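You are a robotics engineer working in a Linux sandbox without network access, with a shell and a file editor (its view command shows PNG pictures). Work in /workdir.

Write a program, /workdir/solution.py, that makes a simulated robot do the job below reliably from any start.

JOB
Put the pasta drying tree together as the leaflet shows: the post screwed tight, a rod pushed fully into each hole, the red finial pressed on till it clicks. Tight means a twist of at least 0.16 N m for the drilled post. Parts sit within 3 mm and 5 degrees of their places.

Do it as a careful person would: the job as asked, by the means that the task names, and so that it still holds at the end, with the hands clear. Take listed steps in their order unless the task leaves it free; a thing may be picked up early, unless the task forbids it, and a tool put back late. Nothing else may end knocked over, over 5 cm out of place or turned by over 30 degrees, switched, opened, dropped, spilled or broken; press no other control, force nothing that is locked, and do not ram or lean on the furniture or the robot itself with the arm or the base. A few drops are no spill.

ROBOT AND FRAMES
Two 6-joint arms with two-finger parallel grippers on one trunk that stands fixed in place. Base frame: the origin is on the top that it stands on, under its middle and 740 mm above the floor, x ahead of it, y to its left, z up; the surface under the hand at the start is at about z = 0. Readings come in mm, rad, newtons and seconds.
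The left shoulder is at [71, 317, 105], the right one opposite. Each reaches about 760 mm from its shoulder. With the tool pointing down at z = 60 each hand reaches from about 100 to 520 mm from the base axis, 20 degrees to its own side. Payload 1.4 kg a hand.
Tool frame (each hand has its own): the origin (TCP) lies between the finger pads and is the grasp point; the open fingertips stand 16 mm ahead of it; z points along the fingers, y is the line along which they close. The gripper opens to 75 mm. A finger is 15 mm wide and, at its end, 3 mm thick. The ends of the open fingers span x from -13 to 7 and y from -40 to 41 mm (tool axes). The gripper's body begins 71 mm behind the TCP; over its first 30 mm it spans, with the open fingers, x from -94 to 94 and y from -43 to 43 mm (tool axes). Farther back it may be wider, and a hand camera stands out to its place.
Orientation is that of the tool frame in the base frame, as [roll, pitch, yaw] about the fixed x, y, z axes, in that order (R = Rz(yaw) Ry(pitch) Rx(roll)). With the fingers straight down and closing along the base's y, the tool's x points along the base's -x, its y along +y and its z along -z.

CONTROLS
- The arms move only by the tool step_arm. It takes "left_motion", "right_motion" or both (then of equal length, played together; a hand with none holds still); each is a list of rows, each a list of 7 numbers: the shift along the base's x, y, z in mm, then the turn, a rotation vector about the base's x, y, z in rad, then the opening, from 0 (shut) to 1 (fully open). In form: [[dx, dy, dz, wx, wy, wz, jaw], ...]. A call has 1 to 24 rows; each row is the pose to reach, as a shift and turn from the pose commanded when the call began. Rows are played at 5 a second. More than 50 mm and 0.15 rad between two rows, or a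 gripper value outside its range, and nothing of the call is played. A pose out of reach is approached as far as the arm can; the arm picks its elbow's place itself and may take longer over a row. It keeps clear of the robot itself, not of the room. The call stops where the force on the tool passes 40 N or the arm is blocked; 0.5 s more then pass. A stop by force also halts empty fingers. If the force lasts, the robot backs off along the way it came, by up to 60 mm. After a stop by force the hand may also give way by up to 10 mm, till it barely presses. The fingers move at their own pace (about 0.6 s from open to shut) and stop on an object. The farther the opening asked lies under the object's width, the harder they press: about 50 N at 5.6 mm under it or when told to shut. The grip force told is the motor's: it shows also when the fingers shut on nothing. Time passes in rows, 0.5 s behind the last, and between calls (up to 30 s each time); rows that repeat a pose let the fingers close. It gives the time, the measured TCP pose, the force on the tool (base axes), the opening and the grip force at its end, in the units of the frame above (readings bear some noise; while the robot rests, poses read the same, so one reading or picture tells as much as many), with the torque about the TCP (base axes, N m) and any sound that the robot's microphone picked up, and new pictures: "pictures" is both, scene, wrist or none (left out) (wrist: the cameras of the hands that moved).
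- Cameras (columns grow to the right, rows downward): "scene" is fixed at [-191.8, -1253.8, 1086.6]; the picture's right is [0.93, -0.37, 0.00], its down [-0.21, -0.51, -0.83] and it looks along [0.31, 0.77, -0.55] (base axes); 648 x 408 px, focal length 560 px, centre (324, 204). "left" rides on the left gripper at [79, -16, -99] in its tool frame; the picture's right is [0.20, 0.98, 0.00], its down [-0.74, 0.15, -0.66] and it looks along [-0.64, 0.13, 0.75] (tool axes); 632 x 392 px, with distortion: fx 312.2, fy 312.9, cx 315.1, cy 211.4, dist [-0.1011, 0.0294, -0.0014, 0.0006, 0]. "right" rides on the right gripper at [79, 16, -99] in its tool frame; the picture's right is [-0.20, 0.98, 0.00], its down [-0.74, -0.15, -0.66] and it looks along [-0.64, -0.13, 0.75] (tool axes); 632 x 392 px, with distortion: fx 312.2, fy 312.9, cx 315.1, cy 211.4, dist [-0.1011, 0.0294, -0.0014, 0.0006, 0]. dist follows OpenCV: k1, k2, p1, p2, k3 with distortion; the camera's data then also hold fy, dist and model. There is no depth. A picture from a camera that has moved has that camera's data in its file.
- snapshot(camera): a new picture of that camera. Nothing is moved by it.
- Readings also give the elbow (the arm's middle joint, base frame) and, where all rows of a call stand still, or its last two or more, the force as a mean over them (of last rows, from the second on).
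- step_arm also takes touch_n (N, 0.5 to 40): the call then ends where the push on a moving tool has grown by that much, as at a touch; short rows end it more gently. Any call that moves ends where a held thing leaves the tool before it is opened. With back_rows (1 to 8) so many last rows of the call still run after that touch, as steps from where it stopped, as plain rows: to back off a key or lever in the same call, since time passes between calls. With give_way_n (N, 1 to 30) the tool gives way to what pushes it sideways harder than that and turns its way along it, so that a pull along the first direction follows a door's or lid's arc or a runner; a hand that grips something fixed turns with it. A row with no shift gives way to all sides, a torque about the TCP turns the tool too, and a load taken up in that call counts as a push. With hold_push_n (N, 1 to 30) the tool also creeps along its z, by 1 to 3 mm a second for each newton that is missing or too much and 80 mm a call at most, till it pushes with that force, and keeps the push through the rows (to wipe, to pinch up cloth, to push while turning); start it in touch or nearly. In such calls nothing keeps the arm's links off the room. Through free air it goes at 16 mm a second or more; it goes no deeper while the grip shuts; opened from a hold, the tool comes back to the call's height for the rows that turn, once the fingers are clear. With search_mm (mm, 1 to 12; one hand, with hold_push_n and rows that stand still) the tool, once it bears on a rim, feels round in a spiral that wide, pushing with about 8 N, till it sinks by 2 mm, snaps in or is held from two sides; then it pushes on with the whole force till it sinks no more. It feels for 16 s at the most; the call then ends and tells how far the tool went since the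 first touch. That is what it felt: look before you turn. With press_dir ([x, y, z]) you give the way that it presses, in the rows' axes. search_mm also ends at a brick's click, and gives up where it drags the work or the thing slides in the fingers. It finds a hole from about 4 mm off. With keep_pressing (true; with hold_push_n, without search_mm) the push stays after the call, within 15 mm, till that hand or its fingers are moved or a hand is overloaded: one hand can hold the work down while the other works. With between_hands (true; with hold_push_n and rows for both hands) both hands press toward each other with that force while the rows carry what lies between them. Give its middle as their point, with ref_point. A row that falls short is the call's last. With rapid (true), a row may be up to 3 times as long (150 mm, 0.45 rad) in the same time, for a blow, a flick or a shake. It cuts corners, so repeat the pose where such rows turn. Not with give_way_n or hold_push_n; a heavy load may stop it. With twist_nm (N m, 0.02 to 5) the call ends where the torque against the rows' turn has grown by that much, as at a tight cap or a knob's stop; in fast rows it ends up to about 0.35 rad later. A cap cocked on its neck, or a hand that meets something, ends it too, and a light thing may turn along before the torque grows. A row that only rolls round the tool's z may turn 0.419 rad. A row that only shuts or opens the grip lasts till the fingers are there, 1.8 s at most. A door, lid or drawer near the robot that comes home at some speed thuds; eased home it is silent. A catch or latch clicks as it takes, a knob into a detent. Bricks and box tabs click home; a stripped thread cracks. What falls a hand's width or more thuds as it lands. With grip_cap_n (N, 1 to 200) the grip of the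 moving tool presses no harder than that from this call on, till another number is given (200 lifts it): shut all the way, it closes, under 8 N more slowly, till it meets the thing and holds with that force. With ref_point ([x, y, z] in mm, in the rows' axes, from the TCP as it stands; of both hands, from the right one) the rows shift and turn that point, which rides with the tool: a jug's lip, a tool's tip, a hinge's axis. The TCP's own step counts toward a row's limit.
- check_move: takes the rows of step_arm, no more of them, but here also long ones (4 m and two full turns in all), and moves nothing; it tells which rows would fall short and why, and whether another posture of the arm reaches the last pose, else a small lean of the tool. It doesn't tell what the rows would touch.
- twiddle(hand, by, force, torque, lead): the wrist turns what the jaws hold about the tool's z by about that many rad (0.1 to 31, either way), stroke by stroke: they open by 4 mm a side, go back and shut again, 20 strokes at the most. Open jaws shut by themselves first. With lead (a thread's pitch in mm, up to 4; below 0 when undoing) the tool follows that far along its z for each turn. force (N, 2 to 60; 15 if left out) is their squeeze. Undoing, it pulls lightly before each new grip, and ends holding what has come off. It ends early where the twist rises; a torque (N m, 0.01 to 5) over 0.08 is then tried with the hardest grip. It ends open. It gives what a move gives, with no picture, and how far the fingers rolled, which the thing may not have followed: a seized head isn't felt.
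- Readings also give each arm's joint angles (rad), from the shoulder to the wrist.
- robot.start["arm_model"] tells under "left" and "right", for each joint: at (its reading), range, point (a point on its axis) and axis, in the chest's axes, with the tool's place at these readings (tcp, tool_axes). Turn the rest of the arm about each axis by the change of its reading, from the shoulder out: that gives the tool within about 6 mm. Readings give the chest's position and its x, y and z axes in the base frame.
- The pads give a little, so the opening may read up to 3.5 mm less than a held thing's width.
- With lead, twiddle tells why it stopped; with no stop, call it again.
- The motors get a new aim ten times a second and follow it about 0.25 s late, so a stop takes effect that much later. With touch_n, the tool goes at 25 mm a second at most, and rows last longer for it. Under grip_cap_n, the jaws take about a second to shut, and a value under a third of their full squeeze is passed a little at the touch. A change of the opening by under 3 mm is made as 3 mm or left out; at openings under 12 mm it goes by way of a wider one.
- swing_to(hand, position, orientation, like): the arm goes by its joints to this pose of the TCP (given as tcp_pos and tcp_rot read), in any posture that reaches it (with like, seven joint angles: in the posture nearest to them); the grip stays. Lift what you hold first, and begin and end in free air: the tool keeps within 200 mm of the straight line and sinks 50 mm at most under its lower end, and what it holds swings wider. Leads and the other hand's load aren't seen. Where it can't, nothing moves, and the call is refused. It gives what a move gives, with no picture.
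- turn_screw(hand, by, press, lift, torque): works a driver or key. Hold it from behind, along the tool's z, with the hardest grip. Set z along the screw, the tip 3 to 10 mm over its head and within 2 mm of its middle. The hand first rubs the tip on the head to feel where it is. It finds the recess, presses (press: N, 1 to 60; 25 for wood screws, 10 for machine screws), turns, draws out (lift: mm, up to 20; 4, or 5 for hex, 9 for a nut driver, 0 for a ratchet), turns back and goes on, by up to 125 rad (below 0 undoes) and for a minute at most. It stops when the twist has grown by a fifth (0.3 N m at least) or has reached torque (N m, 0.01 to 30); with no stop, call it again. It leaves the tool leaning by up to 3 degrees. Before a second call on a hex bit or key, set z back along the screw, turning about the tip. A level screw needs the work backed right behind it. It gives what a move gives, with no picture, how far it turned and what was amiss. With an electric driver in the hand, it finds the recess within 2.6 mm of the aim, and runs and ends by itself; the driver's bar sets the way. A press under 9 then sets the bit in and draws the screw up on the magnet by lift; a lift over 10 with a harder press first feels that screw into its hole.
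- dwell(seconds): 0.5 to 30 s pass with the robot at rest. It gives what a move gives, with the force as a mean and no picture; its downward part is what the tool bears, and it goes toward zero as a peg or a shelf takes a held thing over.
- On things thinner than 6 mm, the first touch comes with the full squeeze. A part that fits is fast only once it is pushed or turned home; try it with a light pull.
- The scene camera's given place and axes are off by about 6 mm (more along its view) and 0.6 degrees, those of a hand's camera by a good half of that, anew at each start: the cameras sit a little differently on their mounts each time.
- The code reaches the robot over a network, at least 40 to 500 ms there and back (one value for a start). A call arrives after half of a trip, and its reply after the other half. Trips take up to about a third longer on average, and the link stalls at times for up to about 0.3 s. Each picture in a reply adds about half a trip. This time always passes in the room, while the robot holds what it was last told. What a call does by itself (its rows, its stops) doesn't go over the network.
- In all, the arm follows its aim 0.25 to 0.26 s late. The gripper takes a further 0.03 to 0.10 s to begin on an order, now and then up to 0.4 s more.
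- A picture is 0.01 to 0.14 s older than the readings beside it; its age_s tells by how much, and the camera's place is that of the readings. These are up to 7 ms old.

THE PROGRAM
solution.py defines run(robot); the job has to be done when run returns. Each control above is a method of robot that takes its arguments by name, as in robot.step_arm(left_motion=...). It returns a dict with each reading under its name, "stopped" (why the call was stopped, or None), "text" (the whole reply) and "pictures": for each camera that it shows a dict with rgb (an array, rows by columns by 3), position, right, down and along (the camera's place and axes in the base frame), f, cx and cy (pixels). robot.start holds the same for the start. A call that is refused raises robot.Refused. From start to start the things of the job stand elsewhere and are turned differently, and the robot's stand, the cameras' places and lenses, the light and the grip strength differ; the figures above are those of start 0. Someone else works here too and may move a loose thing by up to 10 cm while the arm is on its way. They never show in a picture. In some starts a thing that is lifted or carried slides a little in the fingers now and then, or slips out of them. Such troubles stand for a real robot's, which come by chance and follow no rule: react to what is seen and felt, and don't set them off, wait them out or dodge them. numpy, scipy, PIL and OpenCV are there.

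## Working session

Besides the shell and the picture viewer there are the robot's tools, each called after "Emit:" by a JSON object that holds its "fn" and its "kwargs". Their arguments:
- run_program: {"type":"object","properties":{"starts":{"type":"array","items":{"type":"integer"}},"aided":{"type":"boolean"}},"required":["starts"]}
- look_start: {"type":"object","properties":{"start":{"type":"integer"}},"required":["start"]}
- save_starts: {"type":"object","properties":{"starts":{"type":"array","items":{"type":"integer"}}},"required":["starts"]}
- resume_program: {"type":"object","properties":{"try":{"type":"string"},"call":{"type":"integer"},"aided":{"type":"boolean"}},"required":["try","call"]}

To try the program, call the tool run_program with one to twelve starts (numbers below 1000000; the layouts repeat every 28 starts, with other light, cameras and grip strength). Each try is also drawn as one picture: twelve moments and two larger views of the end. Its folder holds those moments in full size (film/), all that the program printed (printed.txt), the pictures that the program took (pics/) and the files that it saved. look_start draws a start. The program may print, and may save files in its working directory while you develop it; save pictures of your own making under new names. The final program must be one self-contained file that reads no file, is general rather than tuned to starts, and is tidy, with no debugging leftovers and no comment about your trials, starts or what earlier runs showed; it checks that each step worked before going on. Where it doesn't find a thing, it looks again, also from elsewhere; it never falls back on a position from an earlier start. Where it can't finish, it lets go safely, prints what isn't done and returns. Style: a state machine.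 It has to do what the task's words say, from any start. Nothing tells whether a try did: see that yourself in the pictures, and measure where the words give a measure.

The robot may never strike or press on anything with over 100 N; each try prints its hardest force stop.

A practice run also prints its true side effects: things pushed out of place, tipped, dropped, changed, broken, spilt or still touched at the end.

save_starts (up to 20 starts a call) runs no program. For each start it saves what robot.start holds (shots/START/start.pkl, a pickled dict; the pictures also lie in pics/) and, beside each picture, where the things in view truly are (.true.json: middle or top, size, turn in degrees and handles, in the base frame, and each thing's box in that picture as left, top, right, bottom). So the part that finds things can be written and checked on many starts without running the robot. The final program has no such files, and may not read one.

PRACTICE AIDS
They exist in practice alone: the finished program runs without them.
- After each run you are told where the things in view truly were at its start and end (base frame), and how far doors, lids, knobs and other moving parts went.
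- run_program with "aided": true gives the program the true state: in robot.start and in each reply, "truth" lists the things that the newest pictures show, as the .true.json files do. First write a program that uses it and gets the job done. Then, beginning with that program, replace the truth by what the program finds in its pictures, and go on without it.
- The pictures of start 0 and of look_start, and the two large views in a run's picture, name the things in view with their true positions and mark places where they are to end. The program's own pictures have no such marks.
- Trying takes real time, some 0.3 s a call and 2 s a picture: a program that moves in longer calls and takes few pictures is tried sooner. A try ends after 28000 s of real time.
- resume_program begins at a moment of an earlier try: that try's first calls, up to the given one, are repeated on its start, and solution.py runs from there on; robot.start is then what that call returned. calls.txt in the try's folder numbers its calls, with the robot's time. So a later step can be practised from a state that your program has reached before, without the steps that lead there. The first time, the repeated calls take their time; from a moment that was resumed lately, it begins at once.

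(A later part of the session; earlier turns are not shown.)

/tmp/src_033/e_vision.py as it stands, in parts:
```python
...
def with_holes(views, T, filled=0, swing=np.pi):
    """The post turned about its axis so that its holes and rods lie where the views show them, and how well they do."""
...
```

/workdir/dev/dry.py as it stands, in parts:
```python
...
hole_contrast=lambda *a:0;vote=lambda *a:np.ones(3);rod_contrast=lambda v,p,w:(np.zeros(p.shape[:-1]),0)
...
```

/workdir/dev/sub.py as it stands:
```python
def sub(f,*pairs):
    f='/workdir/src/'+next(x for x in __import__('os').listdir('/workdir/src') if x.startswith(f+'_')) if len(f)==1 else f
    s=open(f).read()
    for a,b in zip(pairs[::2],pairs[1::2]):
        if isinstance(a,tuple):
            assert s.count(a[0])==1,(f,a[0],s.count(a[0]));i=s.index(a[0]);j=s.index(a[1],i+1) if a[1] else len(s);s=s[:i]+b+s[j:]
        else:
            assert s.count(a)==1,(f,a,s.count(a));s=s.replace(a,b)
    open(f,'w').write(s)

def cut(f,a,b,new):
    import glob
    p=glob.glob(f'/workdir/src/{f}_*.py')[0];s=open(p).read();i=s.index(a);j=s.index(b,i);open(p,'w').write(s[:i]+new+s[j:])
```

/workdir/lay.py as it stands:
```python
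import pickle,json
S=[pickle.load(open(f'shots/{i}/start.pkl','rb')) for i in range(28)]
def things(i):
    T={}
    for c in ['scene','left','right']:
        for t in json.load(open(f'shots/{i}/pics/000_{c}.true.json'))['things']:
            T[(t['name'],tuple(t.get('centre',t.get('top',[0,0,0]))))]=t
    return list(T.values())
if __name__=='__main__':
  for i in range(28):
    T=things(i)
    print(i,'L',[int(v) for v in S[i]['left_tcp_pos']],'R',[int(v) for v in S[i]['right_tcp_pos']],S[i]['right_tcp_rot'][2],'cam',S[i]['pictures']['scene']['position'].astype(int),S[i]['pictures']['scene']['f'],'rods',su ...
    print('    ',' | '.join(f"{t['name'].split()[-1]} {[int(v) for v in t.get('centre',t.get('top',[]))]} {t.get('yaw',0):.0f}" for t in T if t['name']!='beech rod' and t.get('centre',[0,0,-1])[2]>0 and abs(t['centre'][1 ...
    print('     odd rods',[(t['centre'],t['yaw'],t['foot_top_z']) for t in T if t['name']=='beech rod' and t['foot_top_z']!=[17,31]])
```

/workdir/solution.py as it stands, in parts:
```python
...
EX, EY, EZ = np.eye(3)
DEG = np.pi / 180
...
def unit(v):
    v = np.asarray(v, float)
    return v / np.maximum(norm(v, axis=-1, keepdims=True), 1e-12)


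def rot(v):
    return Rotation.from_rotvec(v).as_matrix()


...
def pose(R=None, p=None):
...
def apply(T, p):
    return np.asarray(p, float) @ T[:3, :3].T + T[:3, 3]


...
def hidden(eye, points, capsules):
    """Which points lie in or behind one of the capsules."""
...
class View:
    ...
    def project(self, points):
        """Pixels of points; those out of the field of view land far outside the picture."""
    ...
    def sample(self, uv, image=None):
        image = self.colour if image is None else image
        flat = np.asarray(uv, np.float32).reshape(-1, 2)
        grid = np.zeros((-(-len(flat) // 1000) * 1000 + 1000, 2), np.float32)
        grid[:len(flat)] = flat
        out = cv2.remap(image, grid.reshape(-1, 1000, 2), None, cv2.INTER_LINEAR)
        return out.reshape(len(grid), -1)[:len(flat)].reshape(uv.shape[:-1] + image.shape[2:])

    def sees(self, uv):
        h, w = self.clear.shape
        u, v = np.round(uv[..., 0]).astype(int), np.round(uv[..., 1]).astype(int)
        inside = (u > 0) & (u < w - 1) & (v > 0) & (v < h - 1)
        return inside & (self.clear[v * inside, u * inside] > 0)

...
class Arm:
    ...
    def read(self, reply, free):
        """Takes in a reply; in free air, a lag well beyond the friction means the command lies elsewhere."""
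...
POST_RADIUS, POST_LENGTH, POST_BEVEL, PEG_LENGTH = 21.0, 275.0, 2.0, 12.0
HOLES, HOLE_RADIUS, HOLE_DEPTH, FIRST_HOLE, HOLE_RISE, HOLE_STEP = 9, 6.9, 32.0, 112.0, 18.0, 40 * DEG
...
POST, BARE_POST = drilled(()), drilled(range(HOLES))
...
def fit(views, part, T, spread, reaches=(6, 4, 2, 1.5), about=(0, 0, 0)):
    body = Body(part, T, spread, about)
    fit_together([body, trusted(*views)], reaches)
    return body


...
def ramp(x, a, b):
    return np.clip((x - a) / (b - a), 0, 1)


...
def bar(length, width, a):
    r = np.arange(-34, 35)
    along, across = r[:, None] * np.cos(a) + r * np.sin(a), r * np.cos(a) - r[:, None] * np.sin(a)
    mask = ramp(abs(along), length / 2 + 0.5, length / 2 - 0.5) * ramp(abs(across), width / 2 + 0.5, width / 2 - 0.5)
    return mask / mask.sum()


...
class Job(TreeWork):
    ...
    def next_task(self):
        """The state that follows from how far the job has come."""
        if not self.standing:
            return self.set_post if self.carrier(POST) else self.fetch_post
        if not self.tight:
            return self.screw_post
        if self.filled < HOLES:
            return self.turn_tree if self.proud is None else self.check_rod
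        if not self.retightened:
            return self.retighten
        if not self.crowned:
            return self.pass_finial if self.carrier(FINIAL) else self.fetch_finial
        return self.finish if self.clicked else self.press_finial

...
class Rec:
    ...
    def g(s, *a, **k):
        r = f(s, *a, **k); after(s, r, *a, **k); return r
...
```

Emit:
{"fn": "run_program", "kwargs": {"starts": [32,39,50], "aided": true}}

```text
start 32: the program ran to its end; ended at 63 s after 54 calls; force stops 0; side effects: none; picture: runs/040_start32/film.png
truly, at the start (base frame, mm): pasta tree foot middle [262.0, -96.0, 20.0], turned 104.0 degrees; beech rod middle [379.0, 156.0, 24.0], turned 19.0 degrees; beech rod middle [364.0, 198.0, 24.0], turned 19.0 degrees; beech rod middle [350.0, 241.0, 24.0], turned 19.0 degrees; beech rod middle [336.0, 284.0, 24.0], turned 19.0 degrees; beech rod middle [321.0, 326.0, 24.0], turned 19.0 degrees; beech rod middle [287.0, -348.0, 24.0], turned -1.0 degrees; beech rod middle [286.0, -393.0, 24.0], turned -1.0 degrees; beech rod middle [285.0, -438.0, 24.0], turned -1.0 degrees; beech rod middle [283.0, -483.0, 24.0], turned -1.0 degrees; drilled post middle [332.0, -283.0, 35.0], turned -91.0 degrees; red finial middle [402.0, 395.0, 26.0], turned -171.0 degrees; left rod board middle [385.0, 262.0, 12.0], turned -71.0 degrees; right rod board middle [326.0, -379.0, 18.0], turned -91.0 degrees; pasta tree leaflet middle [635.0, -400.0, 133.0], turned -89.0 degrees; yellow t-shirt middle [548.0, -51.0, 32.0], its own corners (two of the hem, then the upper outer ends) [[469.0, -55.0, 1.0], [541.0, -47.0, 1.0], [597.0, -149.0, 1.0], [493.0, 26.0, 1.0]], the middle of its top edge [632.0, -73.0, 5.0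], 21% lying open
truly, at the end (base frame, mm): pasta tree foot middle [262.0, -96.0, 20.0], turned 104.0 degrees; beech rod middle [379.0, 156.0, 24.0], turned 19.0 degrees; beech rod middle [364.0, 198.0, 24.0], turned 19.0 degrees; beech rod middle [350.0, 241.0, 24.0], turned 19.0 degrees; beech rod middle [336.0, 284.0, 24.0], turned 19.0 degrees; beech rod middle [321.0, 326.0, 24.0], turned 19.0 degrees; beech rod middle [287.0, -348.0, 24.0], turned -1.0 degrees; beech rod middle [286.0, -393.0, 24.0], turned -1.0 degrees; beech rod middle [285.0, -438.0, 24.0], turned -1.0 degrees; beech rod middle [283.0, -483.0, 24.0], turned -1.0 degrees; drilled post middle [332.0, -283.0, 35.0], turned -91.0 degrees; red finial middle [402.0, 395.0, 26.0], turned -171.0 degrees; right rod board middle [326.0, -379.0, 18.0], turned -91.0 degrees; left rod board middle [385.0, 262.0, 12.0], turned -71.0 degrees; pasta tree leaflet middle [635.0, -400.0, 133.0], turned -89.0 degrees; yellow t-shirt middle [548.0, -51.0, 32.0], its own corners (two of the hem, then the upper outer ends) [[469.0, -55.0, 1.0], [541.0, -47.0, 1.0], [597.0, -149.0, 1.0], [493.0, 26.0, 1.0]], the middle of its top edge [632.0, -73.0, 5.0], 21% lying open

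start 39: the program ran to its end; ended at 76 s after 54 calls; force stops 0; side effects: none; picture: runs/040_start39/film.png
truly, at the start (base frame, mm): pasta tree foot middle [361.0, 192.0, 20.0], turned -100.0 degrees; beech rod middle [363.0, 413.0, 24.0], turned 0.0 degrees; beech rod middle [363.0, 458.0, 24.0], turned 0.0 degrees; beech rod middle [363.0, 503.0, 24.0], turned 0.0 degrees; beech rod middle [363.0, 548.0, 24.0], turned 0.0 degrees; beech rod middle [400.0, 613.0, 14.0], turned -7.0 degrees; beech rod middle [326.0, -91.0, 24.0], turned -3.0 degrees; beech rod middle [324.0, -136.0, 24.0], turned -3.0 degrees; beech rod middle [321.0, -181.0, 24.0], turned -3.0 degrees; beech rod middle [319.0, -226.0, 24.0], turned -3.0 degrees; drilled post middle [373.0, -27.0, 35.0], turned -93.0 degrees; red finial middle [288.0, 327.0, 18.0], turned 8.0 degrees; right rod board middle [365.0, -123.0, 18.0], turned -93.0 degrees; left rod board middle [403.0, 512.0, 12.0], turned -90.0 degrees; pasta tree leaflet middle [661.0, -136.0, 133.0], turned -88.0 degrees
truly, at the end (base frame, mm): pasta tree foot middle [361.0, 192.0, 20.0], turned -100.0 degrees; beech rod middle [363.0, 413.0, 24.0], turned 0.0 degrees; beech rod middle [363.0, 458.0, 24.0], turned 0.0 degrees; beech rod middle [363.0, 503.0, 24.0], turned 0.0 degrees; beech rod middle [363.0, 548.0, 24.0], turned 0.0 degrees; beech rod middle [400.0, 613.0, 14.0], turned -7.0 degrees; beech rod middle [321.0, -181.0, 24.0], turned -3.0 degrees; beech rod middle [319.0, -226.0, 24.0], turned -3.0 degrees; drilled post middle [373.0, -27.0, 35.0], turned -93.0 degrees; red finial middle [288.0, 327.0, 18.0], turned 8.0 degrees; right rod board middle [365.0, -123.0, 18.0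], turned -93.0 degrees; left rod board middle [403.0, 512.0, 12.0], turned -90.0 degrees; yellow t-shirt middle [598.0, 199.0, 32.0], its own corners (two of the hem, then the upper outer ends) [[519.0, 195.0, 1.0], [591.0, 203.0, 1.0], [647.0, 101.0, 1.0], [543.0, 276.0, 1.0]], the middle of its top edge [682.0, 177.0, 5.0], 21% lying open; pasta tree leaflet middle [661.0, -136.0, 133.0], turned -88.0 degrees

start 50: the program ran to its end; ended at 56 s after 54 calls; force stops 0; side effects: none; picture: runs/040_start50/film.png
truly, at the start (base frame, mm): pasta tree foot middle [336.0, -71.0, 20.0], turned -97.0 degrees; beech rod middle [366.0, 218.0, 24.0], turned 3.0 degrees; beech rod middle [364.0, 263.0, 24.0], turned 3.0 degrees; beech rod middle [362.0, 308.0, 24.0], turned 3.0 degrees; beech rod middle [359.0, 353.0, 24.0], turned 3.0 degrees; beech rod middle [492.0, 405.0, 14.0], turned 79.0 degrees; beech rod middle [333.0, -293.0, 24.0], turned -1.0 degrees; beech rod middle [332.0, -338.0, 24.0], turned -1.0 degrees; beech rod middle [332.0, -383.0, 24.0], turned -1.0 degrees; beech rod middle [331.0, -428.0, 24.0], turned -1.0 degrees; drilled post middle [377.0, -228.0, 35.0], turned -91.0 degrees; red finial middle [519.0, 287.0, 26.0], turned -174.0 degrees; left rod board middle [401.0, 320.0, 12.0], turned -87.0 degrees; right rod board middle [372.0, -323.0, 18.0], turned -91.0 degrees; pasta tree leaflet middle [677.0, -378.0, 133.0], turned -89.0 degrees; t-shirt leaflet middle [279.0, -395.0, -123.0], turned -90.0 degrees
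truly, at the end (base frame, mm): pasta tree foot middle [336.0, -71.0, 20.0], turned -97.0 degrees; beech rod middle [366.0, 218.0, 24.0], turned 3.0 degrees; beech rod middle [364.0, 263.0, 24.0], turned 3.0 degrees; beech rod middle [362.0, 308.0, 24.0], turned 3.0 degrees; beech rod middle [359.0, 353.0, 24.0], turned 3.0 degrees; beech rod middle [492.0, 405.0, 14.0], turned 79.0 degrees; beech rod middle [333.0, -293.0, 24.0], turned -1.0 degrees; beech rod middle [332.0, -338.0, 24.0], turned -1.0 degrees; beech rod middle [332.0, -383.0, 24.0], turned -1.0 degrees; beech rod middle [331.0, -428.0, 24.0], turned -1.0 degrees; drilled post middle [377.0, -228.0, 35.0], turned -91.0 degrees; red finial middle [519.0, 287.0, 26.0], turned -174.0 degrees; left rod board middle [401.0, 320.0, 12.0], turned -87.0 degrees; right rod board middle [372.0, -323.0, 18.0], turned -91.0 degrees; pasta tree leaflet middle [677.0, -378.0, 133.0], turned -89.0 degrees
```

```bash
cd /workdir; ./o 040 | cut -c1-600; ls runs/040*; cat runs/040_start32/printed.txt | tail
```

```text
== runs/040_start32
EXC 54 NameError("name with_holes is not defined") [(experiment 2877) (step 2696) (survey 2152) (find_lying_post 1238) (<genexpr> 1238)]


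== runs/040_start39
EXC 54 NameError("name with_holes is not defined") [(experiment 2877) (step 2696) (survey 2152) (find_lying_post 1238) (<genexpr> 1238)]


== runs/040_start50
EXC 54 NameError("name with_holes is not defined") [(experiment 2877) (step 2696) (survey 2152) (find_lying_post 1238) (<genexpr> 1238)]


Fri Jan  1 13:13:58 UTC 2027
runs/040_start32:
calls.txt
film
film.png
fits.pkl
log.pkl
out.txt
pics
printed.txt
solution.py

runs/040_start39:
calls.txt
film
film.png
fits.pkl
log.pkl
out.txt
pics
printed.txt
solution.py

runs/040_start50:
calls.txt
film
film.png
fits.pkl
log.pkl
out.txt
pics
printed.txt
solution.py
```

```bash
cd /workdir && grep -n "def with_holes" -B2 -A16 runs/039_start63/solution.py; grep -n "def find_lying_post" -B22 -A14 src/e_vision.py; python3 -c "import pyflakes" ; cat build.py
```

```text
1204-
1205-
1206:def with_holes(views, T, filled=0, swing=np.pi):
1207-    """The post turned about its axis so that its holes and rods lie where the views show them, and how well they do."""
1208-    turns = np.arange(-swing, swing, 1.2 * DEG if filled else 3 * DEG)
1209-    contrast = hole_contrast(views, T, turns, range(filled, HOLES))
1210-    for k in range(filled):
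1211-        ways = np.array([level(turn + k * HOLE_STEP) for turn in turns]) @ T[:3, :3].T
1212-        total, count = rod_contrast(views, apply(T, hole_mouth(k)[2] * EZ) + np.multiply.outer(np.arange(30, 155, 12), ways), ways)
1213-        contrast += (total - 0.02 * count).sum(0) / 2
1214-    return contrast.max(), T @ pose(rot(EZ * turns[(contrast - 0.1 * abs(turns) / swing).argmax()]))
1215-
1216-
1217-def bar(length, width, a):
1218-    r = np.arange(-34, 35)
1219-    along, across = r[:, None] * np.cos(a) + r * np.sin(a), r * np.cos(a) - r[:, None] * np.sin(a)
1220-    mask = ramp(abs(along), length / 2 + 0.5, length / 2 - 0.5) * ramp(abs(across), width / 2 + 0.5, width / 2 - 0.5)
1221-    return mask / mask.sum()
1222-
434-def hole_contrast(views, T, holes):
435-    """How well dark spots lie where the holes of a post at T would be."""
436-    around = np.array(holes)[:, None] * HOLE_STEP + [0, 0.15, -0.15, 0, 0, 0, 0]
437-    z = FIRST_HOLE + np.array(holes)[:, None] * HOLE_RISE + [0, 0, 0, 3, -3, 12, -12]
438-    out = np.stack([np.cos(around), np.sin(around), 0 * around], -1)
439-    points, total = apply(T, POST_RADIUS * out + z[..., None] * EZ), 0.0
440-    for view in views:
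441-        uv = view.project(points)
442-        light = np.log(view.sample(uv)[..., 0] + 8)
443-        facing = ramp((unit(view.eye - points[:, 0]) * (out[:, 0] @ T[:3, :3].T)).sum(-1), 0.3, 0.6)
444-        dark = np.clip(light[:, 5:].min(-1) - light[:, :5].mean(-1), 0, 0.8) - 0.15
445-        total += (dark * facing * view.sees(uv).all(-1) * ~hidden(view.eye, points[:, 0], view.screens)).sum()
446-    return total
447-
448-
449-def bar(length, width, a):
450-    r = np.arange(-34, 35)
451-    along, across = r[:, None] * np.cos(a) + r * np.sin(a), r * np.cos(a) - r[:, None] * np.sin(a)
452-    mask = ramp(abs(along), length / 2 + 0.5, length / 2 - 0.5) * ramp(abs(across), width / 2 + 0.5, width / 2 - 0.5)
453-    return mask / mask.sum()
454-
455-
456:def find_lying_post(views):
457-    grid, turns = table_grid(5, 30), np.arange(0, 180, 4) * DEG
458-    wood = vote(views, grid, stained, min(2, len(views)))
459-    score = np.array([cv2.filter2D(wood, -1, 1.6 * (bar(55, 8, a) - bar(61, 20, a))) for a in turns])
460-    middle, fits = EZ * POST_LENGTH / 2, []
461-    for i in peaks(score.max(0), 21, 0.2, 4):
462-        T = pose(frame_along(level(turns[score[(slice(None), *i)].argmax()])), grid[i]) @ pose(p=-middle)
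463-        spread = [15, 15, 20, 0.08, 0.08, 0.2]
464-        rough = fit(views, POST_SIDES, T, spread, (14, 8, 4), about=middle)
465-        if rough.share > 0.3:
466-            ways = [rough.T @ turned(pose(p=EZ * slide), rot(EX * flip), middle)
467-                    for flip in (0, np.pi) for slide in range(-24, 25, 4)]
468-            contrast, T = max((with_holes(views, way) for way in ways), key=lambda found: found[0])
469-            if contrast > 0.6:
470-                fits.append(fit(views, BARE_POST, T, spread, (4, 3, 2), about=middle))
"""build.py experiment.py [checkpoint.frz] [guard seconds] [NAME=value ...]: dev build of solution.py. '#: code' lines in src are dev-only."""
import sys,glob,base64,os,re
parts=''.join(open(f).read() for f in sorted(glob.glob('src/[a-z]_*.py')))
if sys.argv[1]=='final':
    s=re.sub(r'(?m)^ *#: .*\n','',parts);compile(s,'solution.py','exec');open('solution.py','w').write(s);sys.exit()
parts=re.sub(r'(?m)^( *)#: ',r'\1',parts)
cp=next((a for a in sys.argv[2:] if a.endswith('.frz')),None);sec=next((int(a) for a in sys.argv[2:] if a.isdigit()),900)
s=parts+open('dev/guard.py').read()+open('dev/rec.py').read()+open(sys.argv[1]).read()+''.join(a+'\n' for a in sys.argv[2:] if '=' in a)
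s+=f'''
STATE={base64.b64encode(open(cp,'rb').read()) if cp else None!r}
def run(robot):
    _guard({sec});robot=Rec(robot);robot.first={int(os.path.basename(cp).split('_')[1]) if cp else 0}
    try: experiment(robot, thaw(base64.b64decode(STATE),robot) if STATE else None)
    except BaseException as e: say('EXC',robot.first+len(robot.log)-1,repr(e),[(f.name,f.lineno) for f in traceback.extract_tb(e.__traceback__)][1:])
    finally: robot.save()
'''
compile(s,'solution.py','exec');open('solution.py','w').write(s)Traceback (most recent call last):
  File "<string>", line 1, in <module>
    import pyflakes
ModuleNotFoundError: No module named 'pyflakes'
```

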